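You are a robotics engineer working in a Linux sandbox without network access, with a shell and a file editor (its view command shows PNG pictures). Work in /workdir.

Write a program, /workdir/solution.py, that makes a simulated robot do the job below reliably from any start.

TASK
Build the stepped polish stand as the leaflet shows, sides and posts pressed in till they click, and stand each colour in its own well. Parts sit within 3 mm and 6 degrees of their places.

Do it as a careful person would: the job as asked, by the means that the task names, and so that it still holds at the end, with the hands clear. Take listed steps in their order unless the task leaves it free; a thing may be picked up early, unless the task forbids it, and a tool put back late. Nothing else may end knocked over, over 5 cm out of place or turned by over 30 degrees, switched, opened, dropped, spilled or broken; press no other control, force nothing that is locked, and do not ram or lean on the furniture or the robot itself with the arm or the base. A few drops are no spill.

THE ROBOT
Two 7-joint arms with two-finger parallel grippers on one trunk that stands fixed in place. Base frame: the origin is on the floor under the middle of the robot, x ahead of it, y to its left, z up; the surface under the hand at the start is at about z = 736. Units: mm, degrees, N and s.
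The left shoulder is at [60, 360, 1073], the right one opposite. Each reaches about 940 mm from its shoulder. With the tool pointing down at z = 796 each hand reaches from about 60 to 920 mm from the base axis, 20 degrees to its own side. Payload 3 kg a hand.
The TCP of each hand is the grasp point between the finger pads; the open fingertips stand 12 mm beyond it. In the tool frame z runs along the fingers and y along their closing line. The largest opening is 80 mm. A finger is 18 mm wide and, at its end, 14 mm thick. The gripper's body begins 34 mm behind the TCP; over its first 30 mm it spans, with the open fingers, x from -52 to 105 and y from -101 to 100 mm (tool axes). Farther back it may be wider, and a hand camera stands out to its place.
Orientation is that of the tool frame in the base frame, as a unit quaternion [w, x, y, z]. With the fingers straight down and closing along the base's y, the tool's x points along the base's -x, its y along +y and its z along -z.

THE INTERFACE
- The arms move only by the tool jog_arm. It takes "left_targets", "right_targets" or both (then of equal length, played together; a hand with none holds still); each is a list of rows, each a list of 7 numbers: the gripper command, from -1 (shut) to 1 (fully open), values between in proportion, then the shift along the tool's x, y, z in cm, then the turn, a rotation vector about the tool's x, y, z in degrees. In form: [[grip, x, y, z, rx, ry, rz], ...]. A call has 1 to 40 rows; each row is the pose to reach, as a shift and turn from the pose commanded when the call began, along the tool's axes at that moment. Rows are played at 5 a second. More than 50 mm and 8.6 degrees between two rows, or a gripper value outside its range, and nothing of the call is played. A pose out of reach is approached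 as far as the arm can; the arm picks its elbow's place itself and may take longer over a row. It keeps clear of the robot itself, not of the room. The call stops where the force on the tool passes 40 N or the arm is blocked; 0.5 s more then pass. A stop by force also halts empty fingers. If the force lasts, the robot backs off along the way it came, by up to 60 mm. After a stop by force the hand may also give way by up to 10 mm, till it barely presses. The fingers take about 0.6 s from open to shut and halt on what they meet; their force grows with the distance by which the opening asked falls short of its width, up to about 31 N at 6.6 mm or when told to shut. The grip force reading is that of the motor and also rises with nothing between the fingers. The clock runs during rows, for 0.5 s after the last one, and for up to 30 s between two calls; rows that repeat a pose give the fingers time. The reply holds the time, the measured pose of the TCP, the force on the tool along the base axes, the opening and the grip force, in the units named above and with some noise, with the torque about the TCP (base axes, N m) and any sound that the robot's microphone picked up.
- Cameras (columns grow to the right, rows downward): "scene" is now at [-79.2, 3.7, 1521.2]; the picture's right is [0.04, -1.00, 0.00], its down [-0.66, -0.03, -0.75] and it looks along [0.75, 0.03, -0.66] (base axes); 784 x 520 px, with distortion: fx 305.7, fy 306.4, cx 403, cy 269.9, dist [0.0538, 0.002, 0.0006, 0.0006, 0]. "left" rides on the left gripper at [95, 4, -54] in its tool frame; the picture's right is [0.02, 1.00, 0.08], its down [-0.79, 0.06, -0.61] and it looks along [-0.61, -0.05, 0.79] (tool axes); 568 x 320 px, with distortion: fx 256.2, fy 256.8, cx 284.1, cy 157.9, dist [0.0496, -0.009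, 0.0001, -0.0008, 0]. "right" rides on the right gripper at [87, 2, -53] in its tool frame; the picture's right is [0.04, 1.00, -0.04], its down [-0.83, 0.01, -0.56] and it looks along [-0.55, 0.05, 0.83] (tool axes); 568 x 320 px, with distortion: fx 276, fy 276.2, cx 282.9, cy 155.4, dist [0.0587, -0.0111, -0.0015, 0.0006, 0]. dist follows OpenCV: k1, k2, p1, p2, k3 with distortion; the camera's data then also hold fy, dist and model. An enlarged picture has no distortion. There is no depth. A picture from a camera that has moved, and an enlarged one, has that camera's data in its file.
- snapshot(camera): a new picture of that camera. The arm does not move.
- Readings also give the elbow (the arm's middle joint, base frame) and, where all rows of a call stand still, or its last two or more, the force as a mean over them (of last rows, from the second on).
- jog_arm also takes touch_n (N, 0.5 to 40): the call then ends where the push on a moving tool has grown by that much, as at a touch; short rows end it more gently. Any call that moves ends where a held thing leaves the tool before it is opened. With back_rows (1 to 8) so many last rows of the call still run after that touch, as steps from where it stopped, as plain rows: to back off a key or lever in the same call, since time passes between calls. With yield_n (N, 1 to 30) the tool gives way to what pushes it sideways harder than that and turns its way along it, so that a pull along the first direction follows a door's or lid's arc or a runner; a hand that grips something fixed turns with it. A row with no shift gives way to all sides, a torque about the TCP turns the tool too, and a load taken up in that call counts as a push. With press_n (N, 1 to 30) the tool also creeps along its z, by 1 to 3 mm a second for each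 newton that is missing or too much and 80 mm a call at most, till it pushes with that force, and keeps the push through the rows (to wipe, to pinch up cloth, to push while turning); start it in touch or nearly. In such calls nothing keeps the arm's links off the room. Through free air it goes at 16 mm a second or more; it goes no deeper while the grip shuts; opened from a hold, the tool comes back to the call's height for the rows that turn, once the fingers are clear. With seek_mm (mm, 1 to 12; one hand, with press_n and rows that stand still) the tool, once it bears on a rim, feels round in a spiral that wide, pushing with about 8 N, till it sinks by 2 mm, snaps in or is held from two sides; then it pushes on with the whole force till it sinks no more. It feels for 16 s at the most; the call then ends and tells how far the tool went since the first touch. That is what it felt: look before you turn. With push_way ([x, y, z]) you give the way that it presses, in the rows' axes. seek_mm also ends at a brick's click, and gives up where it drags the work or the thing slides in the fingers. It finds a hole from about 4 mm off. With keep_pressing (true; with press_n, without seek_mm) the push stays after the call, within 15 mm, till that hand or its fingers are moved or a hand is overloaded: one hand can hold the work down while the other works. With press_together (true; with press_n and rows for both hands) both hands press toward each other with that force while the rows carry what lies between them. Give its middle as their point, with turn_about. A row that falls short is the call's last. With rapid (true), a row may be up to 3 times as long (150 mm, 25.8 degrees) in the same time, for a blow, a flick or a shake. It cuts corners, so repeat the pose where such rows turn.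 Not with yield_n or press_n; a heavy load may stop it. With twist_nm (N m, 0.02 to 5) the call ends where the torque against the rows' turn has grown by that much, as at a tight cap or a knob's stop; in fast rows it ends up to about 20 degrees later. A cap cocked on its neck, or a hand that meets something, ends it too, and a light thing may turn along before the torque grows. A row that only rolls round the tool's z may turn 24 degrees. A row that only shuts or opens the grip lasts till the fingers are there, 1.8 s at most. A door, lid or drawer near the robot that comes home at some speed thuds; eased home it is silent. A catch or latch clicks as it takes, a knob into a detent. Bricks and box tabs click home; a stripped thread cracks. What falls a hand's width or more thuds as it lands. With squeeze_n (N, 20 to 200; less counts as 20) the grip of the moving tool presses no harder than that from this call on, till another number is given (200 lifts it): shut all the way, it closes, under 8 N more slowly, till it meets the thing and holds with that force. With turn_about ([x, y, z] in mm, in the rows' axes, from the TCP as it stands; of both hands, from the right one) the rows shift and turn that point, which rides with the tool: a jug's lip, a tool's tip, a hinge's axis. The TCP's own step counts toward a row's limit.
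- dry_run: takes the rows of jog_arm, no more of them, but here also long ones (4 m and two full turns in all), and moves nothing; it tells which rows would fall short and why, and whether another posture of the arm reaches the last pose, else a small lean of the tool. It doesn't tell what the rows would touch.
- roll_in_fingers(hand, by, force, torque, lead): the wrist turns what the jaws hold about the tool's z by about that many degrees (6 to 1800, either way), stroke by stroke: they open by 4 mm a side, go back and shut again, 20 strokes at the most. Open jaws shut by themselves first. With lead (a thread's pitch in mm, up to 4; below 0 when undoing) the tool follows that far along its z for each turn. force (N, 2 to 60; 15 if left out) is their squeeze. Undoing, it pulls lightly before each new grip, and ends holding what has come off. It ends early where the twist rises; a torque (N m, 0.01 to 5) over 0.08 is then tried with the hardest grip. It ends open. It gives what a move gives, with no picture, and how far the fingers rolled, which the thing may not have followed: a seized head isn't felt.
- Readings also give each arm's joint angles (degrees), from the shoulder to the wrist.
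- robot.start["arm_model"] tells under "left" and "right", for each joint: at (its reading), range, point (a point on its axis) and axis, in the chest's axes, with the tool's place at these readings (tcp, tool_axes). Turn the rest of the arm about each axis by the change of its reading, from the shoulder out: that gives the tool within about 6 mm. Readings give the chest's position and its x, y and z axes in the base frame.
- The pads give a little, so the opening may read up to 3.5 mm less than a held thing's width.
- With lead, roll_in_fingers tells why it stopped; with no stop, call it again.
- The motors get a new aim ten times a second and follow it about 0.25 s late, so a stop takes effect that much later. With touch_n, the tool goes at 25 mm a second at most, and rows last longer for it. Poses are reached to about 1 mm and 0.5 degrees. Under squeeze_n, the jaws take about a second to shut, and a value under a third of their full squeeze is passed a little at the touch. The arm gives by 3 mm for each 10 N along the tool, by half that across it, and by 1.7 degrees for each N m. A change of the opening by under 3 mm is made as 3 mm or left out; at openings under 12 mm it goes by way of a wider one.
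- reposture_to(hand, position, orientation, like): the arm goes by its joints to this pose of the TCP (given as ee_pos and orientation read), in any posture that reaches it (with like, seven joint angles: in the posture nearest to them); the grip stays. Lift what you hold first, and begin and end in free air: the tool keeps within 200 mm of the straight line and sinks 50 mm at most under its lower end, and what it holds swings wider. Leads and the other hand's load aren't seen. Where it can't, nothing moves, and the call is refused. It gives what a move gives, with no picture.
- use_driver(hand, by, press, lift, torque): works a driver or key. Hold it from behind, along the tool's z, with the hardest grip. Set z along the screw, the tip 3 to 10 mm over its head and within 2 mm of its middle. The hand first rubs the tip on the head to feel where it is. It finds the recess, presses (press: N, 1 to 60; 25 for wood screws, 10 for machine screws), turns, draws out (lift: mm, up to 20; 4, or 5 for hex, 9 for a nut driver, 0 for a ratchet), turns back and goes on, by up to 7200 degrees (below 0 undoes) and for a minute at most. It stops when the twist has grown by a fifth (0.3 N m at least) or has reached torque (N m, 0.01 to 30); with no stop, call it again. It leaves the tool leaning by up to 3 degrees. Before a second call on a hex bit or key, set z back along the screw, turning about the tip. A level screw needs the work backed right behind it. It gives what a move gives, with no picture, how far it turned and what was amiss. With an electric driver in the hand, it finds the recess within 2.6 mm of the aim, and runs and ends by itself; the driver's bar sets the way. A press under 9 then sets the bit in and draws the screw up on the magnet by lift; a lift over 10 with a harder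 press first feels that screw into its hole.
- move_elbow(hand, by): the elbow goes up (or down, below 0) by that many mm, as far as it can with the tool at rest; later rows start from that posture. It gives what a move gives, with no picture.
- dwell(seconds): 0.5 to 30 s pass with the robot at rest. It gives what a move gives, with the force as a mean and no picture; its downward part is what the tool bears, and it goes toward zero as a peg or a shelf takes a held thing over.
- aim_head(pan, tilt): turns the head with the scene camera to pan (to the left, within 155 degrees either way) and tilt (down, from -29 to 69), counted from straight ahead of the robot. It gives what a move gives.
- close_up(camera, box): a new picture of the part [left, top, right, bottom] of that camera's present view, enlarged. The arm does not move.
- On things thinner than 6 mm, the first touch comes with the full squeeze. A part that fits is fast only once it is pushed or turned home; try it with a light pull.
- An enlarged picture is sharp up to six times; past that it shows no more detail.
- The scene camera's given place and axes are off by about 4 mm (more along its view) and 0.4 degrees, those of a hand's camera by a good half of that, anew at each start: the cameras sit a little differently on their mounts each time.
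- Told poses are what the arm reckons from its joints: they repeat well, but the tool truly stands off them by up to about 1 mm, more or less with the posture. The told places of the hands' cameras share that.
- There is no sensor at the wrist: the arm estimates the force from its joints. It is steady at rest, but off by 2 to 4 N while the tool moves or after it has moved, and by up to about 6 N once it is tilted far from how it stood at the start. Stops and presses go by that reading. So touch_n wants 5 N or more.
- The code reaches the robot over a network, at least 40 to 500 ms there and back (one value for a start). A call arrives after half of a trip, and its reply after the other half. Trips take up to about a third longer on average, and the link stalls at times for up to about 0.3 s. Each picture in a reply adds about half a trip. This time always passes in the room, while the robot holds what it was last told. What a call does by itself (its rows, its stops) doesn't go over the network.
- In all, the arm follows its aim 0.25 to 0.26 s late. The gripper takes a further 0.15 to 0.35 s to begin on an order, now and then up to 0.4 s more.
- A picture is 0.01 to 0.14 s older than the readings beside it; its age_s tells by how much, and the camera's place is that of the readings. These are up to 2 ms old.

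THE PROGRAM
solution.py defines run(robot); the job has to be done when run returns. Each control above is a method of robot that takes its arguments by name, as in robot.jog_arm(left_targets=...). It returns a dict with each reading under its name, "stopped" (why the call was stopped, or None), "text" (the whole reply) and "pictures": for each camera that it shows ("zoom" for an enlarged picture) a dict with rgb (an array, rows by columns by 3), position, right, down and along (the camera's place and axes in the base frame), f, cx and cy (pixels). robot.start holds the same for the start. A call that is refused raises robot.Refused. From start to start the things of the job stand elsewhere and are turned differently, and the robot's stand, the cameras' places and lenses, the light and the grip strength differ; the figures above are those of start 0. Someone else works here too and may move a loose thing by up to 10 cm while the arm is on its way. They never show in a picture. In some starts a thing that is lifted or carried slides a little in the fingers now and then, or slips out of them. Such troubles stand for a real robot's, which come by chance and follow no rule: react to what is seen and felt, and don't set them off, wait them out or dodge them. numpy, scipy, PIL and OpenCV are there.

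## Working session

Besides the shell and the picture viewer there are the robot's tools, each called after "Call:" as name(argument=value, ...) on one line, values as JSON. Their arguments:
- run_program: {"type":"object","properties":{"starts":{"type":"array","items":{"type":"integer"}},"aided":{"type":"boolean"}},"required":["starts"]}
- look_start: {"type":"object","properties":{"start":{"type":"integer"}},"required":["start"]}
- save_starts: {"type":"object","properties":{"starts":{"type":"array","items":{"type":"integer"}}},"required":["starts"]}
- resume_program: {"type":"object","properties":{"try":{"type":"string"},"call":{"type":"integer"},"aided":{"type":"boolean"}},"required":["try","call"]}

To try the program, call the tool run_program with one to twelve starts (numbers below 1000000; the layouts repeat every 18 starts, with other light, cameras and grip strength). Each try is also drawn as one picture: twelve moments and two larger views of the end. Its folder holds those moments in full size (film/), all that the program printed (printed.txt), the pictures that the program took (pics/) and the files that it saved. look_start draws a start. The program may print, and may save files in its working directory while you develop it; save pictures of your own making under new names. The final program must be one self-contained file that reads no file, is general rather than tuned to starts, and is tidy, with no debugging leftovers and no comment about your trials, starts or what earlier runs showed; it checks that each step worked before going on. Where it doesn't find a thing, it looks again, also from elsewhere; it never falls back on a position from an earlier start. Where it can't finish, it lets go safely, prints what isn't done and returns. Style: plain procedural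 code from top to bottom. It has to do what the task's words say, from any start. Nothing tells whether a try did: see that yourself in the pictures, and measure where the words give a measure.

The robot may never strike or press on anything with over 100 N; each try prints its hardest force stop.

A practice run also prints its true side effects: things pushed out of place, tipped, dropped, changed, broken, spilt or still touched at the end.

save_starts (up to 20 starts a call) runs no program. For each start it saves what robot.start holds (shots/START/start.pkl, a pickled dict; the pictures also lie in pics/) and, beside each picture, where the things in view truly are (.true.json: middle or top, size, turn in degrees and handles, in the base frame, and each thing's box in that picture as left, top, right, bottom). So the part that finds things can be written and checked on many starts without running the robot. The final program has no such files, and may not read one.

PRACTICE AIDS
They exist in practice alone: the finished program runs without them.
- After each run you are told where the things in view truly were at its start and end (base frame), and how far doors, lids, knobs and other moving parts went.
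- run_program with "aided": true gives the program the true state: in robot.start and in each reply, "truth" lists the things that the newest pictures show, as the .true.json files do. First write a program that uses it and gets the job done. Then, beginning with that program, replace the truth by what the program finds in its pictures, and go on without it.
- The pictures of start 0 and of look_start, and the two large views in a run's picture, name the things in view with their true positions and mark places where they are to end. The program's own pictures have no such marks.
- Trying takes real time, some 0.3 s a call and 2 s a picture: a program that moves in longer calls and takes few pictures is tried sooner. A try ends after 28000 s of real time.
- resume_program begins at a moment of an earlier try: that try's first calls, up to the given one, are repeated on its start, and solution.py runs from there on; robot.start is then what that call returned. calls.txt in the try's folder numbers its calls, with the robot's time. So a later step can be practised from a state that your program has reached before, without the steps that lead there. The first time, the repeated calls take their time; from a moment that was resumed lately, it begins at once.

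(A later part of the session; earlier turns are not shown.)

```bash
cd /workdir/dev; wc -l src/*.py; ls
```

```text
   288 src/a_shapes.py
   605 src/b_vision.py
   301 src/c_motion.py
   233 src/d_survey.py
   420 src/e_plan.py
   385 src/f_work.py
  2232 total
brief.py
build.py
cases.py
colours.py
debug.py
drops.py
e1.py
e2.py
e3.py
e4.py
env.py
exp007.py
exp012.py
exp017.py
exp021.py
exp024.py
exp025.py
exp027.py
exp029.py
falls.py
geo.py
jobs
lib0.py
lib1.py
lint.py
meas.py
meas2.py
mkjob.py
mkposts.py
mont.py
show.py
slips.py
src
src_020
src_022
src_025
src_026
src_027
src_028
src_033
sub.py
t1.py
t10.py
t11.py
t12.py
t13.py
t14.py
t15.py
t16.py
t17.py
t18.py
t18b.py
t19.py
t2.py
t20.py
t21.py
t22.py
t23.py
t24.py
t25.py
t26.py
t27.py
t28.py
t29.py
t3.py
t30.py
t31.py
t32.py
t33.py
t34.py
t35.py
t36.py
t37.py
t38.py
t39.py
t4.py
t40.py
t41.py
t42.py
t43.py
t5.py
t50.py
t51.py
t52.py
t53.py
t54.py
t55.py
t56.py
t57.py
t58.py
t59.py
t6.py
t60.py
t61.py
t62.py
t63.py
t64.py
t65.py
t7.py
t8.py
t9.py
```

```bash
cd /workdir/dev; cat src/a_shapes.py src/b_vision.py
```

```text
"""Build the stepped polish stand and stand each bottle in the well that the leaflet gives it.

Every part is found by matching a model of its edges to the pictures. It is looked at again
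before it is gripped, once more in the fingers above its place, and after it is let go.
Lengths are in mm and angles in degrees; poses are 4 x 4 matrices in the robot's base frame.
A part's own frame has its origin in the middle of its underside, x towards the back of the
finished stand and y towards its left.
"""
import itertools

import cv2
import numpy as np
from scipy.linalg import block_diag
from scipy.ndimage import distance_transform_edt
from scipy.optimize import linear_sum_assignment
from scipy.spatial.transform import Rotation


class Record:
    """Some values under their names."""

    def __init__(self, **values):
        vars(self).update(values)


X, Y, Z = np.eye(3)
HANDS = ('left', 'right')
CAMERAS = ('scene',) + HANDS
job = Record()  # all that is known about the robot and the work; filled in by begin()


# ---------------------------------------------------------------- poses

def shift(*vector):
    T = np.eye(4)
    T[:3, 3] = np.ravel(vector)
    return T


def turn(axis, degrees=1.0):
    T = np.eye(4)
    T[:3, :3] = cv2.Rodrigues(np.radians(np.asarray(axis, float) * degrees))[0]
    return T


def inverse(T):
    return np.linalg.inv(T)


def apply(T, points):
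    return points @ T[:3, :3].T + T[:3, 3]


def from_step(step):
    """The pose for a shift and a rotation vector, six numbers in all."""
    return shift(step[:3]) @ turn(step[3:])


def step_between(A, B):
    """The shift and the rotation vector that lead from pose A to pose B, in A's axes."""
    T = inverse(A) @ B
    return np.r_[T[:3, 3], Rotation.from_matrix(T[:3, :3]).as_rotvec(degrees=True)]


def apart(A, B):
    """The distance and the angle between two poses."""
    step = step_between(A, B)
    return np.linalg.norm(step[:3]), np.linalg.norm(step[3:])


def unit(v):
    return v / np.maximum(np.sqrt((v * v).sum(-1, keepdims=True)), 1e-9)


def bearing(v):
    return np.degrees(np.arctan2(v[1], v[0]))


def wrapped(degrees):
    return (degrees + 180) % 360 - 180


def grid(*axes):
    return np.stack(np.meshgrid(*axes, indexing='ij'), -1).reshape(-1, len(axes)).astype(float)


# ---------------------------------------------------------------- the parts' shapes
# Sizes are those of the kit's design; job.scale is the measured size of the kit on the table.
# An edge sample holds a point, the edge's direction, the normals of the two faces that meet
# there and, for the outline of a round surface, its radius round that point.

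STEPS = ((-47, 26), (0, 56), (47, 86))  # a side's steps: middle and height
BASE_TOP, SEAT_FLOOR = 20, 8
GROOVE_X, GROOVE_Y, SOCKET_X, SOCKET_Y = -14, 100, 74, 70
POST_TOP, FORK_FLOOR = 184, 167.5
LEDGE_TOP, WELL_FLOOR = 14, 4
WELLS_Y = (63, 21, -21, -63)
CAP_TOP = 76
SYMMETRY = {'side': 1, 'post': 2, 'sign': 1, 'ledge': 2, 'bottle': 24}  # about the upright


def line(a, b, normal1, normal2, count=None):
    a, b = np.array(a, float), np.array(b, float)
    count = count or int(2 + np.linalg.norm(b - a) ** 0.6)
    points = a + (b - a) * np.linspace(0.08, 0.92, count)[:, None]
    return np.c_[points, np.tile(np.r_[unit(b - a), normal1, normal2, 0], (count, 1))]


def rectangle(x0, x1, y0, y1, z, face=Z, outward=1):
    """The four edges of a level face, or with outward = -1 of a hole in it."""
    return [line((x0, y0, z), (x1, y0, z), face, -outward * Y),
            line((x0, y1, z), (x1, y1, z), face, outward * Y),
            line((x0, y0, z), (x0, y1, z), face, -outward * X),
            line((x1, y0, z), (x1, y1, z), face, outward * X)]


def uprights(x, facing, half, z0, z1):
    return [line((x, s * half, z0), (x, s * half, z1), facing * X, s * Y) for s in (-1, 1)]


def ring(y, z, radius, count, outward=0, upward=1):
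    """A level circle on a surface that faces so much outward and upward."""
    angle = np.arange(count) * 2 * np.pi / count
    out = np.c_[np.cos(angle), np.sin(angle), 0 * angle]
    normal = unit(outward * out + upward * Z)
    return np.c_[(0, y, z) + radius * out, np.cross(Z, out), normal, normal, 0 * angle]


def flanks(x, heights, radii, count):
    """The two outlines of an upright cone."""
    return [np.linspace(*(np.r_[x, 0, z, Z, Z, Z, s * r] for z, r in zip(heights, radii)), count)
            for s in (-1, 1)]


def skin(low, high, spacing):
    """Points on the faces of a box."""
    points = grid(*(np.linspace(a, b, int((b - a) / spacing) + 2) for a, b in zip(low, high)))
    return points[(np.isclose(points, low) | np.isclose(points, high)).any(1)]


def shape(edges, boxes, tint=None, core=(), points=None, spacing=9):
    """Edge samples, boxes that hold the part, and inner points that show its tint."""
    if points is None:
        points = np.vstack([skin(low, high, spacing) for low, high in boxes])
    return Record(edges=np.vstack(edges), boxes=np.array(boxes, float), tint=tint,
                  core=np.array(core, float), points=points)


def base_shape():
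    edges = rectangle(-92, 92, -115, 115, BASE_TOP)
    for s in (-1, 1):
        for x, y, a, b in ((GROOVE_X, s * GROOVE_Y, 71, 5), (SOCKET_X, s * SOCKET_Y, 8.5, 8.5)):
            edges += rectangle(x - a, x + a, y - b, y + b, BASE_TOP, outward=-1)
    return shape(edges, [((-92, -115, 0), (92, 115, BASE_TOP))], 'wood',
                 grid((-80, 0, 80), (-90, -30, 30, 90), [BASE_TOP]))


def side_shape():
    half, below = 4.4, 0
    edges = rectangle(-70.3, 70.3, -half, half, 0, -Z) + uprights(70.3, 1, half, 0, 86)
    edges.append(line((70.3, -half, 86), (70.3, half, 86), Z, X))
    boxes, core = [], []
    for x, top in STEPS:
        edges += rectangle(x - 23.4, x + 23.4, -half, half, top)[:3]
        edges += uprights(x - 23.4, -1, half, below, top) + flanks(x, (top + 2, top + 8), (3, 3), 3)
        boxes += [((x - 23.4, -half, 0), (x + 23.4, half, top)),
                  ((x - 2.6, -2.6, top), (x + 2.6, 2.6, top + 12))]
        core += [(x + dx, 0, top - dz) for dx, dz in ((-17, 6), (17, 6), (0, 16))]
        below = top
    return shape(edges, boxes, 'pink', core + [(62, 0, 50), (35, 0, 45), (62, 0, 25)])


def post_shape():
    half, floor, top = 7.85, FORK_FLOOR, POST_TOP
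    edges = rectangle(-half, half, -half, half, 0, -Z)
    for s in (-1, 1):
        edges += uprights(s * half, s, half, 0, top) + uprights(s * 2.9, -s, half, floor, top - 2)
        edges += [line((s * x, -half, z), (s * x, half, z), Z, face) for x, z, face in
                  ((half, top, s * X), (4.7, top, Z), (2.9, top - 2, -s * X))]
        edges.append(line((-2.9, s * half, floor), (2.9, s * half, floor), Z, s * Y))
        edges.append(line((s * half, -half, floor), (s * half, half, floor), s * X, s * X, 4))
    boxes = [((-half, -half, 0), (half, half, floor)), ((-half, -half, floor), (-3.3, half, top)),
             ((3.3, -half, floor), (half, half, top))]
    return shape(edges, boxes, 'wood', grid([0], [0], np.linspace(178, 35, 12)),
                 skin(boxes[0][0], boxes[2][1], 9))


def sign_shape():
    edges = rectangle(-2.5, 2.5, -100, 100, 54) + rectangle(-2.5, 2.5, -100, 100, 0, -Z)
    edges += uprights(-2.5, -1, 100, 0, 54) + uprights(2.5, 1, 100, 0, 54)
    edges += [line((2.5 * s, -100, 18.5), (2.5 * s, 100, 18.5), s * X, s * X) for s in (-1, 1)]
    return shape(edges, [((-2.5, -100, 0), (2.5, 100, 54))], 'pink',
                 grid([0], (-92, 92, -72, 72), (8, 13)))


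def ledge_shape():
    edges = rectangle(-22, 22, -113, 113, LEDGE_TOP)
    edges += [samples[::3] for samples in rectangle(-22, 22, -113, 113, 0, -Z)]
    edges += [ring(y, LEDGE_TOP, 15.5, 20) for y in WELLS_Y]
    edges += [ring(y, z, 3.65, 10, 0, up) for y in (-GROOVE_Y, GROOVE_Y)
              for z, up in ((0, -1), (LEDGE_TOP, 1))]
    box = (-22, -113, 0), (22, 113, LEDGE_TOP)
    points = np.vstack([skin(*box, 9)] + [ring(y, LEDGE_TOP, 15.5, 20)[:, :3] for y in WELLS_Y])
    for y in WELLS_Y:
        points = points[np.hypot(points[:, 0], points[:, 1] - y) > 15.4]
    return shape(edges, [box], 'wood', grid((-15, 15), (-104, 104, -63, 63, -21, 21), [9]), points)


def bottle_shape():
    edges = [ring(0, CAP_TOP, 8, 20, -1, 0.6), ring(0, 72.5, 8.3, 20, 1, 0.3),
             ring(0, 39.8, 8.9, 16, 1, -0.3), ring(0, 1.2, 13.8, 16, 1, -0.3)]
    edges += flanks(0, (49, 71), (8.9, 8.3), 7) + flanks(0, (6, 30), (14, 14.55), 7)
    profile = ((0, 13.5), (12, 14), (24, 14.3), (35, 14.5), (48, 9), (62, 8.5), (76, 8.3))
    return shape(edges, [((-14.5, -14.5, 0), (14.5, 14.5, 39)), ((-9, -9, 39), (9, 9, 76))], 'odd',
                 grid([0], [0], (20, 44, 50, 56, 62, 68)),
                 np.vstack([ring(0, z, radius, 14)[:, :3] for z, radius in profile]))


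def on_chart(x, y):
    """Where the leaflet's view from above shows the point x, y of the base."""
    return np.stack([0 * x, 0.369 * y - 100.3, 0.369 * x + 44.7], -1)


def leaflet_shape():
    """An A3 board with the frames of the steps and the outline of the view from above."""
    strokes = [((0, -200, z), (0, 200, z)) for z in (6.5, 94, 180, 267)]
    strokes += [((0, y, 94 if abs(y) == 100 else 6.5), (0, y, 267)) for y in range(-200, 201, 100)]
    board = np.array([(0, 209, 0), (0, -209, 0), (0, -209, 298), (0, 209, 298)])
    chart = on_chart(np.array([-92, -92, 92, 92]), np.array([115, -115, -115, 115]))
    for corners in (board, chart):
        strokes += zip(corners, np.roll(corners, 1, 0))
    return shape([line(a, b, -X, -X, 14) for a, b in strokes], [((0, -210, 0), (3, 210, 298))],
                 spacing=14)


def pads_shape():
    """The pads of the open fingers, in the tool's frame."""
    strokes = np.array([((8.7, 49.3, -4.4), (8.7, 49.2, 8.5)), ((8.7, 42, 9.15), (8.7, 48, 9.15)),
                        ((8.7, 42, -5.65), (8.7, 48, -5.65)), ((-8.7, 42, -5.6), (-8.7, 48, -5.6))])
    edges = [line(a, b, X, X, 8) for a, b in np.concatenate([strokes, strokes * (1, -1, 1)])]
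    return shape(edges, [((-9, -54, -6), (9, 54, 12))])


SHAPES = {'base': base_shape(), 'side': side_shape(), 'post': post_shape(), 'sign': sign_shape(),
          'ledge': ledge_shape(), 'bottle': bottle_shape(), 'leaflet': leaflet_shape(),
          'pads': pads_shape()}


def new_part(kind, T):
    return Record(kind=kind, T=T, placed=False, colour=None, votes=np.zeros(4))


def size_of(kind):
    return 1.0 if kind in ('leaflet', 'pads') else job.scale


def points_of(kind, T):
    return apply(T, SHAPES[kind].points * size_of(kind))


def boxes_of(kind):
    return SHAPES[kind].boxes * size_of(kind)


def gap_to(boxes, points):
    """The least distance from the points to the boxes; below 0 if one lies inside."""
    if not len(points):
        return np.inf
    out = np.maximum(boxes[:, None, 0] - points, points - boxes[:, None, 1])
    return (np.sqrt((np.maximum(out, 0) ** 2).sum(-1)) + np.minimum(out.max(-1), 0)).min()


FINGERS, BODY = slice(8), slice(8, None)  # among a hand's boxes


def hand_boxes(hand, opening):
    """Boxes round the fingers, the gripper, its camera and the last link, in the tool's frame."""
    y, camera = opening / 2, job.mount[hand][:3, 3]
    finger = np.array([((-9, y, -9), (9, y + 14, 12)), ((-10, y + 1, -16), (10, y + 18, -9)),
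                       ((-10, y + 1, -23), (10, y + 21.5, -16)),
                       ((-11, y + 1, -36), (11, y + 27, -23))])
    mirrored = np.sort(finger * (1, -1, 1), axis=1)
    body = [((-21, -102, -56), (21, 102, -34)), ((-31, -103, -101), (31, 103, -56)),
            ((-53, -26, -92), (-20, 26, -43)), (camera - (24, 18, 27), camera + (21, 18, 17)),
            ((30, -10, -104), (90, 10, -60)),
            ((-45, -28, -165), (45, 28, -100)), ((-28, -45, -165), (28, 45, -100)),
            ((0, 0, -165), (72, 72, -122))]
    return np.concatenate([finger, mirrored, body])


# ---------------------------------------------------------------- pictures

DIRECTIONS = 12  # bins for the direction of an edge in a picture


def camera_pose(picture):
    T = shift(picture['position'])
    axes = np.c_[picture['right'], picture['down'], picture['along']]
    T[:3, :3] = Rotation.from_matrix(axes).as_matrix()
    return T


def tool_pose(hand):
    w, x, y, z = job.reply[hand + '_orientation']
    T = shift(job.reply[hand + '_ee_pos'] + job.offset[hand])
    T[:3, :3] = Rotation.from_quat([x, y, z, w]).as_matrix()
    return T


def finger_gap(hand):
    return job.reply[hand + '_finger_gap']


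def arm_boxes(hand, camera):
    """What of an arm may stand in a camera's view, as poses with their boxes."""
    tool, boxes = tool_pose(hand), hand_boxes(hand, finger_gap(hand))
    wrist = wrist_of(hand, tool)[1]
    x, y, z = job.reply[hand + '_elbow'] - wrist
    forearm = shift(wrist) @ turn(Z, bearing((x, y))) @ turn(Y, -bearing((np.hypot(x, y), z)))
    sleeve = np.array([((-55, -65, -60), (np.linalg.norm((x, y, z)) + 55, 65, 60))])
    return [(tool, boxes[FINGERS])] if hand == camera else [(tool, boxes), (forearm, sleeve)]


def make_view(camera, picture):
    rgb = np.asarray(picture['rgb'], np.float32)
    hands = arm_boxes('left', camera) + arm_boxes('right', camera)
    return Record(camera=camera, rgb=rgb, image=cv2.GaussianBlur(rgb, (0, 0), 0.9),
                  T=shift(job.offset[camera]) @ camera_pose(picture) @ job.correction[camera],
                  focal=(picture['f'], picture.get('fy', picture['f'])),
                  centre=(picture['cx'] - 0.5, picture['cy'] - 0.5), dist=picture.get('dist'),
                  size=np.array(rgb.shape[1::-1]), hands=hands, edge_distance=None)


def project(view, points):
    """The pixels of points; those behind the camera land far outside the picture."""
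    d = (points - view.T[:3, 3]) @ view.T[:3, :3]
    depth = np.maximum(d[..., 2], 1e-3)
    x, y = np.clip(d[..., 0] / depth, -2, 2), np.clip(d[..., 1] / depth, -2, 2)
    if view.dist is not None:
        k1, k2, p1, p2, k3 = view.dist
        r2 = np.minimum(x * x + y * y, 3)
        gain = 1 + r2 * (k1 + r2 * (k2 + r2 * k3))
        x, y = (x * gain + 2 * p1 * x * y + p2 * (r2 + 2 * x * x),
                y * gain + p1 * (r2 + 2 * y * y) + 2 * p2 * x * y)
    return np.stack([x, y], -1) * view.focal + view.centre


def in_picture(view, pixels, border=3):
    return ((pixels > border) & (pixels < view.size - 1 - border)).all(-1)


def cells(view, pixels):
    """Row and column indices for pixels."""
    index = np.clip(np.rint(pixels), 0, view.size - 1).astype(int)
    return index[..., 1], index[..., 0]


def snapshot(camera):
    return make_view(camera, job.robot.snapshot(camera=camera)['pictures'][camera])


def close_up(wide, points):
    """A new picture of that part of an unenlarged view in which the points lie."""
    pixels = np.clip(project(wide, points), 0, wide.size)
    low, high = pixels.min(0), pixels.max(0)
    half = np.clip(((high - low) / wide.size).max(), 1 / 6, 1) * wide.size / 2
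    middle = np.clip((low + high) / 2, half, wide.size - half)
< truncated lines 368-599 >
...d the errors of cameras and arms, all at once.

    parts are those of the stand, the base first. A sight holds a view, the parts that it shows,
    and the shift that it alone needs to match them, with that shift's spread. job.doubt is the
    covariance of all the values, and is carried on from one call to the next.
    """
    base, count = parts[0], len(job.doubt)
    spread = block_diag(np.linalg.cholesky(job.doubt), *(np.diag(s.spread) for s in sights))
    total = np.concatenate([np.zeros(count)] + [s.shift / s.spread for s in sights])
    for sight in sights:
        sight.view.T = shift(sight.shift) @ sight.view.T
    for reach in (1.5, 1.5, 1.2, 0.8, 0.8):
        A, b = [np.eye(len(total))], [-total]
        for i, sight in enumerate(sights):
            edges = [weighted_edges(part, sight.view, reach) for part in sight.parts]
            points, across, offset = map(np.concatenate, zip(*edges))
            c, rows = 7 + 9 * CAMERAS.index(sight.view.camera), np.zeros((len(points), len(total)))
            if sight.parts[0] is base:
                rows[:, :6] = step_effect(base.T, points, across)
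                rows[:, 6] = ((points - base.T[:3, 3]) * across).sum(1)
                rows[:, c + 6:c + 9] = -across
            rows[:, c:c + 6] = -step_effect(sight.view.T, points, across)
            rows[:, count + 3 * i:count + 3 * i + 3] = -across
            A.append(rows @ spread)
            b.append(offset)
        A = np.vstack(A)
        step = np.linalg.solve(A.T @ A, A.T @ np.concatenate(b))
        total += step
        step = spread @ step
        carry_along(parts, base.T @ from_step(step[:6]))
        job.scale *= 1 + step[6]
        for part in parts:
            part.T = shift(step[6] * (part.T - base.T)[:3, 3]) @ part.T
        errors = dict(zip(CAMERAS, step[7:count].reshape(-1, 9)))
        for camera, error in errors.items():
            job.correction[camera] = job.correction[camera] @ from_step(error[:6])
            job.offset[camera] = job.offset[camera] + error[6:]
            if camera in HANDS:
                job.aim[camera] = shift(error[6:]) @ job.aim[camera]
        for sight, own in zip(sights, step[count:].reshape(-1, 3)):
            error, sight.shift = errors[sight.view.camera], sight.shift + own
            sight.view.T = shift(own + error[6:]) @ sight.view.T @ from_step(error[:6])
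    job.doubt = (spread @ np.linalg.solve(A.T @ A, spread.T))[:count, :count]


def first_sight(part, view, spacing, spans, spread):
    """A sight of a part that may lie so far from where the view is thought to show it."""
    near = shifted(part.T, spans, spacing)
    seen = new_part(part.kind, best_poses(part.kind, near, view, spacing, 1)[0])
    fit([seen], [view], seen.T, (4, 4, 4, 0, 0, 1), (0.75 * spacing, 1.5, 1, 0.8))
    return Record(parts=[part], view=view, shift=(part.T - seen.T)[:3, 3], spread=[spread] * 3)


def calibrate(base, views):
    """Calibrate on views of the base; a hand's camera is also matched to its own finger pads."""
    head = [4, 4, 9, 0.6, 0.6, 0.6, 0.01, 0.01, 0.01]
    hand = [2.2, 2.2, 3.5, 0.25, 0.25, 0.25, 0.6, 0.6, 0.6]
    job.doubt = np.diag(np.square([50, 50, 30, 0.001, 0.001, 10, 0.05] + head + hand + hand))
    sights = [first_sight(base, view, 5, (75, 75, 25), 0.3) for view in views]
    for view in views:
        if view.camera in HANDS:
            mount = job.mount[view.camera] @ job.correction[view.camera]
            in_tool = Record(**dict(vars(view), T=mount, hands=[]))
            sights.append(first_sight(new_part('pads', np.eye(4)), in_tool, 1.3, (9, 9, 9), 0.3))
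    adjust([base], sights)
    return min(support([base], [view]) for view in views)


# ---------------------------------------------------------------- finding parts on the mat

CELL = 6
SPACE = np.arange(-270, 250, CELL), np.arange(-540, 540, CELL), np.arange(-8, 200, CELL)
TURNS = {'side': 30000, 'post': 6000, 'sign': 30000, 'ledge': 15000, 'bottle': 300}


def tinted_poses(kind, view, spots, rests):
    """The poses, of all rests at all spots, at which the picture has the part's tint."""
    tint, poses = SHAPES[kind].tint, []
    core = SHAPES[kind].core * size_of(kind) if tint != 'odd' else ()
    mask = tint and tint_mask(view, tint)
    for rest in rests:
        left, misses = spots, np.zeros(len(spots))
        for point in core:
            pixels = project(view, left + apply(rest, point))
            misses = misses + ~(mask[cells(view, pixels)] & in_picture(view, pixels))
            left, misses = left[misses <= len(core) / 4], misses[misses <= len(core) / 4]
        batch = np.tile(rest, (len(left), 1, 1))
        batch[:, :3, 3] += left
        poses.append(batch)
    return np.concatenate(poses)


def best_poses(kind, poses, view, slack, count):
    """The poses that match the picture best."""
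    every = max(1, len(SHAPES[kind].edges) // 45)
    if len(poses) > 3000:
        poses = poses[np.argsort(-likeness(kind, poses, view, slack, every))[:3000]]
    return distinct(poses[np.argsort(-likeness(kind, poses, view, slack))], 2 * slack, count)


def overlaps(part):
    points = points_of(part.kind, part.T)
    return any(gap_to(boxes_of(other.kind), apply(inverse(other.T), points)) < -3.5
               or gap_to(boxes_of(other.kind), apply(inverse(other.T), points.mean(0)[None])) < 2
               for other in job.parts if other is not part)


def free_spots(xs, ys):
    """A grid of places on the table or the base, given in the mat's frame, that no part covers."""
    spots = apply(job.mat, grid(xs, ys, [0]))
    for part in job.parts:
        if part is job.base:
            spots[covered(part, spots + 4 * Z)] += BASE_TOP * job.scale * Z
        else:
            spots = spots[~covered(part, spots + 4 * Z)]
    return spots


def upright_guesses(kind, views):
    """Likely places for parts of that kind that stand on the table or the base."""
    spacing = 2.5 if kind in ('bottle', 'post') else 3.5
    spots = free_spots(np.arange(-270, 220, spacing), np.arange(-520, 520, spacing))
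    step = min(15, np.degrees(8 / np.ptp(SHAPES[kind].points[:, :2])))
    span = 180 if kind == 'sign' else 360 / SYMMETRY[kind]  # its two faces look alike
    rests = [turn(Z, yaw) for yaw in np.arange(0, span, step) + bearing(job.mat[:3, 0]) - 90]
    for view in views[:7]:
        shown = spots[in_picture(view, project(view, spots + 30 * Z))]
        shown = shown[np.linalg.norm(shown - view.T[:3, 3], axis=1) < 2.3 * view.focal[0]]
        poses = tinted_poses(kind, view, shown, rests)
        for T in best_poses(kind, poses, view, spacing, 10 + 2 * missing(kind)):
            guess = new_part(kind, T)
            if not overlaps(guess) and fit_on_mat([guess], views) > 0.3:
                yield guess


def tinted_points(kind, points, views):
    """Which points show a kind's tint in most of the views that can see them."""
    yes, no, against = np.zeros(len(points)), np.zeros(len(points)), []
    for view in views:
        pixels = project(view, points)
        tinted = tint_mask(view, SHAPES[kind].tint)[cells(view, pixels)]
        yes += in_picture(view, pixels) & tinted
        against.append(in_picture(view, pixels) & ~tinted)
    for view, plain in zip(views, against):
        no[plain & (yes > 2)] += ~hidden(points[plain & (yes > 2)], view, job.base)
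    return (yes > 2) & (yes > 2.4 * no)


def likely_space(kind, views):
    """Maps of the space over the table: where a missing part may be, and where it may rest."""
    points, size = apply(job.mat, grid(*SPACE)), [len(axis) for axis in SPACE]
    solid = np.any([covered(part, points) for part in job.parts], 0).reshape(size)
    solid[:, :, 0] = True
    tinted = tinted_points(kind, points, views).reshape(size)
    if kind == 'sign':  # its band is too slight to fill the cells
        tinted = distance_transform_edt(~tinted) < 1.5
    (leaflet,) = (part for part in job.parts if part.kind == 'leaflet')
    margin = 25 if kind == 'bottle' else 5
    in_front = apply(inverse(leaflet.T), points)[:, 0].reshape(size) < -margin
    return tinted & in_front & ~solid, CELL * distance_transform_edt(~solid) < 45


def poses_within(kind, space, low):
    """Poses, turned any way, that have a shape's core in that space and its lowest point low."""
    margin, found = 240 // CELL, []
    space, low = np.pad(space, margin), np.flatnonzero(np.pad(space & low, margin))
    turns = Rotation.from_quat(job.random.normal(size=(TURNS[kind], 4))).as_matrix()
    cores = SHAPES[kind].core * size_of(kind) @ turns.transpose(0, 2, 1)
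    lowest = cores[np.arange(len(turns)), cores[..., 2].argmin(1)]
    offsets = np.rint((cores - lowest[:, None]) / CELL).astype(int)
    for k, steps in enumerate(offsets @ space.strides):
        left, misses = low, 0
        for step in steps:
            misses = misses + ~space.take(left + step)
            left, misses = left[misses <= len(steps) / 6], misses[misses <= len(steps) / 6]
        found.append(left * len(turns) + k)
    note('   cells', len(low), 'poses', sum(map(len, found)))
    index, k = np.divmod(job.random.permutation(np.concatenate(found))[:500000], len(turns))
    poses = np.tile(np.eye(4), (len(k), 1, 1))
    poses[:, :3, :3] = turns[k]
    poses[:, :3, 3] = CELL * (np.c_[np.unravel_index(index, space.shape)] - margin) - lowest[k]
    return job.mat @ shift([axis[0] for axis in SPACE]) @ poses


def fallen_guesses(kind, views):
    """Likely poses for parts of that kind that lie or lean in any way."""
    poses = poses_within(kind, *likely_space(kind, views))
    for samples, keep in ((14, 15000), (50, 3000)):
        poses = poses[np.argsort(-agreement(kind, poses, views, 5, samples))[:keep]]
    centre, extent = shift(SHAPES[kind].core.mean(0) * job.scale), SHAPES[kind].points.var(0)
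    thin, _, long = np.eye(3)[np.argsort(extent)]
    spread = np.r_[1, 1, 1, np.degrees((extent.sum() - extent) ** -0.5)] / 2
    for T in distinct(poses, 12, 30):
        changes = [turn(long, roll) @ turn(thin, flip)
                   for roll in range(0, 360, 12) for flip in (0, 180)]
        for slack in (4, 4, 3, 3, 2, 2, 1.5):
            near = T @ centre @ np.array(changes) @ inverse(centre)
            T = near[np.argmax(agreement(kind, near, views, slack, 50))]
            steps = job.random.normal(size=(120, 6)) * spread * slack
            changes = [np.eye(4), *map(from_step, steps)]
        guess = new_part(kind, T)
        if fit_freely(guess, views) > 0.3:
            yield guess


def agreement(kind, poses, views, slack, samples):
    """For each pose, its likeness in the views that show it best, judged by so many samples."""
    scores = np.zeros((len(views), len(poses)))
    middles = poses[:, :3] @ np.r_[points_of(kind, np.eye(4)).mean(0), 1]
    for score, view in zip(scores, views):
        shown = in_picture(view, project(view, middles))
        score[shown] = likeness(kind, poses[shown], view, slack, len(SHAPES[kind].edges) // samples)
    return np.sort(scores, 0)[-4:].mean(0)


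def fit_freely(part, views):
    return fit([part], views, shift(points_of(part.kind, part.T).mean(0)), (3, 3, 3, 6, 6, 6))


def turn_aright(part, views):
    """Of a part's poses that have much the same outline, take the one that its details show.

    All looks at the part have a vote in that. Tells whether it was a new one.
    """
    centre, known, poses = shift(boxes_of(part.kind)[..., 2].max() / 2 * Z), part.T, []
    for roll, flip in itertools.product((0, 90), (0, 180)):
        part.T = known @ centre @ turn(Z, roll) @ turn(X, flip) @ inverse(centre)
        poses.append(part.T)
        fit_freely(part, views)
        hits, shown = edges_confirmed([part], views)
        headstand = part.kind != 'ledge' and part.T[2, 2] < -0.99
        part.votes[len(poses) - 1] += hits - 0.5 * shown - 50 * headstand
    note('   aright', part.kind, part.votes)
    best = part.votes.argmax()
    part.T, part.votes = poses[best], part.votes[np.arange(4) ^ best]
    return best > 0


def find(kind, views, fallen):
    """Add missing parts of that kind to the known ones, the clearest first."""
    guesses = [*upright_guesses(kind, views), *(fallen_guesses(kind, views) if fallen else ())]
    while missing(kind):
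        guesses = [guess for guess in guesses if not overlaps(guess)]
        scores = [fit_on_mat([guess], views, (0.8,)) for guess in guesses]
        note('   best', kind, max(scores, default=0)) if fallen or missing(kind) == 1 or max(scores, default=0) < 0.7 else 0
        if max(scores, default=0) < (0.62 if fallen else 0.65):
            break
        job.parts.append(guesses.pop(int(np.argmax(scores))))
        if (fallen or kind == 'post') and turn_aright(job.parts[-1], views):
            fit_on_mat(job.parts[-1:], views, rise=1.0 * fallen)


def covered(part, points):
    local = apply(inverse(part.T), points)
    return np.any([((local > low) & (local < high)).all(1) for low, high in boxes_of(part.kind)], 0)


def distinct(poses, distance, count):
    """The first so many of the poses, no two of them much alike."""
    chosen = []
    while len(poses) and len(chosen) < count:
        chosen.append(poses[0])
        change = abs(poses - poses[0])
        poses = poses[(change[:, :3, 3].max(1) > distance) | (change[:, :3, :3].max((1, 2)) > 0.4)]
    return chosen


def find_base(wide):
    """The base, roughly, and a close picture of it; its height is yet to be measured."""
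    spots = grid(np.arange(250, 1000, 8), np.arange(-800, 800, 8), [745])
    spots = spots[abs(np.hypot(spots[:, 0], spots[:, 1]) - 720) < 280]
    poses = tinted_poses('base', wide, spots, [turn(Z, yaw) for yaw in range(-70, 71, 4)])
    for T in best_poses('base', poses, wide, 8, 3):
        view = close_up(wide, apply(T, grid((-135, 135), (-160, 160), [10])))
        T = best_poses('base', shifted(T, (50, 50, 0), 5), view, 8, 1)[0]
        near = grid(*[np.arange(-15, 16, 3)] * 2, [0], [0], [0], np.arange(-6, 7, 2))
        near = np.array([T @ from_step(step) for step in near])
        results = []
        for job.scale in np.arange(0.89, 1.08, 0.015):
            base = new_part('base', best_poses('base', near, view, 3, 1)[0])
            results.append((fit_on_mat([base], [view]), job.scale, base))
        score, job.scale, base = max(results, key=lambda result: result[0])
        if score > 0.48:
            return base, view
    return None, None


def find_leaflet(view):
    spots = apply(job.mat, grid(np.arange(110, 330, 6), np.arange(-260, 261, 6), [-3]))
    yaw = bearing(job.mat[:3, 0])
    rests = [turn(Z, yaw + off) @ turn(Y, 30) for off in range(-30, 31, 3)]
    poses = best_poses('leaflet', tinted_poses('leaflet', view, spots, rests), view, 6, 4)
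    guesses = [new_part('leaflet', T) for T in poses]
    scores = [fit([g], [view], g.T, (8, 8, 1, 0.3, 2, 4), (8, 6, 4, 2, 1.2)) for g in guesses]
    return guesses[int(np.argmax(scores))] if max(scores) > 0.35 else None
```

```bash
cd /workdir/dev; sed -n 76,315p src/b_vision.py
```

```text
    pixels = np.clip(project(wide, points), 0, wide.size)
    low, high = pixels.min(0), pixels.max(0)
    half = np.clip(((high - low) / wide.size).max(), 1 / 6, 1) * wide.size / 2
    middle = np.clip((low + high) / 2, half, wide.size - half)
    box = np.rint(np.r_[middle - half, middle + half]).astype(int).tolist()
    reply = job.robot.close_up(camera=wide.camera, box=box)
    return make_view(wide.camera, reply['pictures']['zoom'])


def balanced(view):
    """The picture without its colour cast, which is judged by its greyer pixels."""
    pixels = view.rgb[::4, ::4].reshape(-1, 3) + 1
    pixels = pixels[pixels.mean(1) > np.percentile(pixels.mean(1), 20) - 1]
    cast = np.ones(3)
    for _ in range(3):
        tinge = np.log(pixels / cast).std(1)
        grey = pixels[tinge <= np.percentile(tinge, 40)]
        cast = np.median(grey / grey.mean(1, keepdims=True), 0)
    return cv2.GaussianBlur((view.rgb / cast).astype(np.float32), (0, 0), 0.8)


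def tint_mask(view, tint):
    """The pixels of that tint; 'odd' ones are those that differ from their surroundings."""
    if tint == 'odd':
        around = cv2.medianBlur(np.uint8(view.rgb), 75)
        return abs(np.log((view.image + 10) / (around + 10.0))).max(-1) > 0.16
    hue, saturation, value = cv2.split(cv2.cvtColor(balanced(view), cv2.COLOR_RGB2HSV))
    middle, width = {'wood': (36, 22), 'pink': (335, 24)}[tint]
    lenience = np.where(view.image[..., 0] > 245, 2.4, 1)  # glare bleaches and shifts a colour
    return ((abs(wrapped(hue - middle)) < lenience * width) & (lenience * saturation > 0.24)
            & (value > 18))


def edge_distance(view):
    """For each direction, every pixel's distance to the nearest edge that runs that way."""
    if view.edge_distance is None:
        lifted = np.sqrt((view.image + 8) * 255)
        gx, gy = (cv2.Sobel(lifted, cv2.CV_32F, *order) for order in ((1, 0), (0, 1)))
        channel = (gx * gx + gy * gy).argmax(2)[..., None]
        gx, gy = (np.take_along_axis(g, channel, 2)[..., 0] for g in (gx, gy))
        least = max(14, 3 * np.percentile(np.hypot(gx, gy), 35))
        edges = cv2.Canny(gx.astype(np.int16), gy.astype(np.int16), least, 1.5 * least,
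                          L2gradient=True) > 0
        direction = np.degrees(np.arctan2(gx, -gy))
        maps = []
        for k in range(DIRECTIONS):
            alike = abs(wrapped(2 * direction - 360 * k / DIRECTIONS)) < 400 / DIRECTIONS
            maps.append(cv2.distanceTransform(np.uint8(~(edges & alike)), cv2.DIST_L2, 3))
        view.edge_distance = np.array(maps)
    return view.edge_distance


# ---------------------------------------------------------------- matching shapes to pictures

def outline(kind, poses, view, every=1):
    """The edge samples of a shape at each pose: points, directions, and which face the camera."""
    edges, size = SHAPES[kind].edges[::every], size_of(kind)
    R, origin = poses[:, :3, :3], poses[:, None, :3, 3]
    sight = unit((view.T[:3, 3] - origin) @ R - edges[:, :3] * size)
    points = (edges[:, :3] + edges[:, 12:] * unit(np.cross(edges[:, 3:6], sight))) * size
    facing = np.maximum((sight * edges[:, 6:9]).sum(-1), (sight * edges[:, 9:12]).sum(-1)) > 0.06
    facing = (facing | (edges[:, 12] != 0)) & (abs((sight * edges[:, 3:6]).sum(-1)) < 0.99)
    back = R.transpose(0, 2, 1)
    return points @ back + origin, edges[:, 3:6] @ back, facing


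def hidden(points, view, part):
    """Which of a part's points lie behind a hand, another part or the part itself."""
    blocks = view.hands + [(p.T, boxes_of(p.kind)) for p in job.parts
                           if p is not part and not p.kind == part.kind == 'base']
    if part.kind in ('side', 'post'):
        blocks.append((part.T, boxes_of(part.kind) + [[0.4], [-0.4]]))
    result = np.zeros(len(points), bool)
    for T, boxes in blocks:
        eye = apply(inverse(T), view.T[:3, 3])
        rays = apply(inverse(T), points) - eye + 1e-9
        reach = (boxes[:, :, None] - eye) / rays
        enter, leave = reach.min(1).max(-1), reach.max(1).min(-1)
        short = 1 - 2 / np.linalg.norm(rays, axis=1)
        result |= ((enter < leave) & (enter > 0) & (enter < short)).any(0)
    return result


def likeness(kind, poses, view, slack, every=1):
    """For each pose, the share of the shape's edges that the picture has within slack mm."""
    result = []
    for batch in np.array_split(poses, len(poses) // 1500 + 1):
        points, along, facing = outline(kind, batch, view, every)
        pixels = project(view, points)
        run = project(view, points + along) - pixels
        way = np.rint(np.arctan2(run[..., 1], run[..., 0]) * DIRECTIONS / np.pi).astype(int)
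        off = edge_distance(view)[(way % DIRECTIONS, *cells(view, pixels))]
        allowed = 1.5 + slack * view.focal[0] / np.linalg.norm(points - view.T[:3, 3], axis=-1)
        match = np.where(in_picture(view, pixels), np.clip(1 - (off / allowed) ** 2, 0, 1), 0.3)
        result.append((match * facing).sum(1) / np.maximum(facing.sum(1), 1))
    return np.concatenate(result)


def measure(part, view, reach):
    """How far the picture's edges lie from the part's visible edge samples, across them.

    Gives the samples, the directions across, the offsets in mm (nan where the picture has no
    edge within reach) and the size of a pixel at each sample.
    """
    points, along, facing = (a[0] for a in outline(part.kind, part.T[None], view))
    seen = facing & in_picture(view, project(view, points))
    seen[seen] = ~hidden(points[seen], view, part)
    points, along = points[seen], along[seen]
    across = unit(np.cross(along, points - view.T[:3, 3]))
    pixel = (points - view.T[:3, 3]) @ view.T[:3, 2] / view.focal[0]
    if not len(points):
        return points, across, pixel, pixel
    width = np.maximum(reach / pixel, 2)[:, None]
    steps = np.arange(-int(width.max()) - 2, int(width.max()) + 2.1, 0.5)
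    probes = points[:, None] + (across * pixel[:, None])[:, None] * steps[:, None]
    profile = 0
    for side in (-1, 0, 1):
        at = project(view, probes + side * (along * pixel[:, None])[:, None]).astype(np.float32)
        profile += cv2.remap(view.image, at, None, cv2.INTER_CUBIC, None, cv2.BORDER_REPLICATE) / 3
    profile *= np.sqrt(64 / (abs(profile).mean(1, keepdims=True) + 8))
    slope = np.linalg.norm(profile[:, 2:] - profile[:, :-2], axis=2)
    before, here, after, steps = slope[:, :-2], slope[:, 1:-1], slope[:, 2:], steps[2:-2]
    peaks = (here > before) & (here >= after) & (here > 3) & (abs(steps) <= width)
    merit = peaks * np.sqrt(here) * np.exp(-(steps / width) ** 2)
    best = np.arange(len(points)), merit.argmax(1)
    bend = np.minimum(before[best] - 2 * here[best] + after[best], -1e-6)
    offset = (steps[best[1]] + 0.25 * (before[best] - after[best]) / bend) * pixel
    return points, across, np.where(peaks.any(1), offset, np.nan), pixel


def weighted_edges(part, view, reach):
    """The edges that were found, each weighted by how sharp and how credible it is."""
    points, across, offset, pixel = measure(part, view, reach)
    weight = 1 / np.hypot(1.2 * pixel, 0.3) / np.hypot(1, offset / np.hypot(0.5 * pixel, reach / 4))
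    found = np.isfinite(offset)
    return points[found], (across * weight[:, None])[found], (offset * weight)[found]


def step_effect(frame, points, across):
    """How a step in that frame moves the points across their edges."""
    moments = np.radians(np.cross(points - frame[:3, 3], across))
    return np.c_[across @ frame[:3, :3], moments @ frame[:3, :3]]


def edges_confirmed(parts, views, blind=0 * Z):
    """How many of the parts' edge samples the pictures confirm, and how many they could show.

    A sample counts the less, the more its edge lies across the blind direction.
    """
    hits = shown = 0
    for part, view in itertools.product(parts, views):
        _, across, offset, pixel = measure(part, view, 0.8)
        weight = np.sqrt(1.001 - (across @ blind) ** 2)
        hits += weight[abs(np.nan_to_num(offset, nan=9)) < np.hypot(0.8 * pixel, 0.4)].sum()
        shown += weight.sum()
    return hits, shown


def support(parts, views, blind=0 * Z):
    hits, shown = edges_confirmed(parts, views, blind)
    return hits / (shown + 4)


def refuted(parts, views, share=0.5):
    """Whether clearly less than that share of the parts' visible edges is in the pictures."""
    hits, shown = edges_confirmed(parts, views)
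    return hits + 4 < share * shown


def fit(parts, views, frame, spread, reaches=(3, 2, 1.2, 0.8, 0.8)):
    """Move the parts as one until their edges lie on those of the pictures; gives the support.

    spread tells how far they may well be off, as a step in the given frame.
    """
    starts, step, spread = [part.T for part in parts], np.zeros(6), np.array(spread, float)
    for reach in reaches:
        A, b = [np.eye(6)], [-step]
        for part, view in itertools.product(parts, views):
            points, across, offset = weighted_edges(part, view, reach)
            A.append(step_effect(frame, points, across) * spread)
            b.append(offset)
        step += np.linalg.lstsq(np.vstack(A), np.concatenate(b), rcond=None)[0]
        for part, start in zip(parts, starts):
            part.T = frame @ from_step(step * spread) @ inverse(frame) @ start
    return support(parts, views)


def fit_on_mat(parts, views, reaches=(3, 2, 1.2, 0.8, 0.8), rise=0.0):
    middle = points_of(parts[0].kind, parts[0].T).mean(0)
    return fit(parts, views, shift(middle), (3, 3, rise, 0, 0, 5), reaches)


def carry_along(parts, T):
    """Give the first of the parts that pose; the others go with it."""
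    change = T @ inverse(parts[0].T)
    for part in parts:
        part.T = change @ part.T


def refit(parts, views, rise=0.0):
    """Fit known parts anew, as one; they may stand some millimetres off. Gives the support."""
    kind, known, results = parts[0].kind, parts[0].T, []
    near = shifted(known, (7.5, 7.5, 0), 1.5)
    others = (T for view in views if in_picture(view, project(view, points_of(kind, known))).any()
              for T in best_poses(kind, near, view, 1.2, 3))
    for start in itertools.chain([known], others):
        carry_along(parts, start)
        score = fit_on_mat(parts, views, rise=rise)
        results.append((score - 0.01 * apart(known, parts[0].T)[0], parts[0].T))
        if score > 0.85:
            break
    score, T = max(results, key=lambda result: result[0])
    carry_along(parts, T)
    return score


def is_gone(part, views):
    """Whether a loose part has left its place; the head's camera follows a small, clear shift."""
    known = part.T
    score, gone = refit([part], views), refuted([part], views)
    if views[0].camera in HANDS or score < 0.7 or apart(known, part.T)[0] < 2.5:
        part.T = known
    if gone or part.T is not known: note('   weak' if gone else '   follow', part.kind, known[:3, 3], score, (part.T - known)[:3, 3])  #D
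    return gone


def shifted(T, spans, spacing):
    """The pose, shifted to all points of a grid that spans so far each way."""
    offsets = grid(*(np.arange(-span, span + 0.1, spacing) for span in spans))
    poses = np.tile(T, (len(offsets), 1, 1))
    poses[:, :3, 3] += offsets
    return poses


def adjust(parts, sights):
    """Refine the stand's pose, the kit's size and the errors of cameras and arms, all at once.

    parts are those of the stand, the base first. A sight holds a view, the parts that it shows,
    and the shift that it alone needs to match them, with that shift's spread. job.doubt is the
    covariance of all the values, and is carried on from one call to the next.
```

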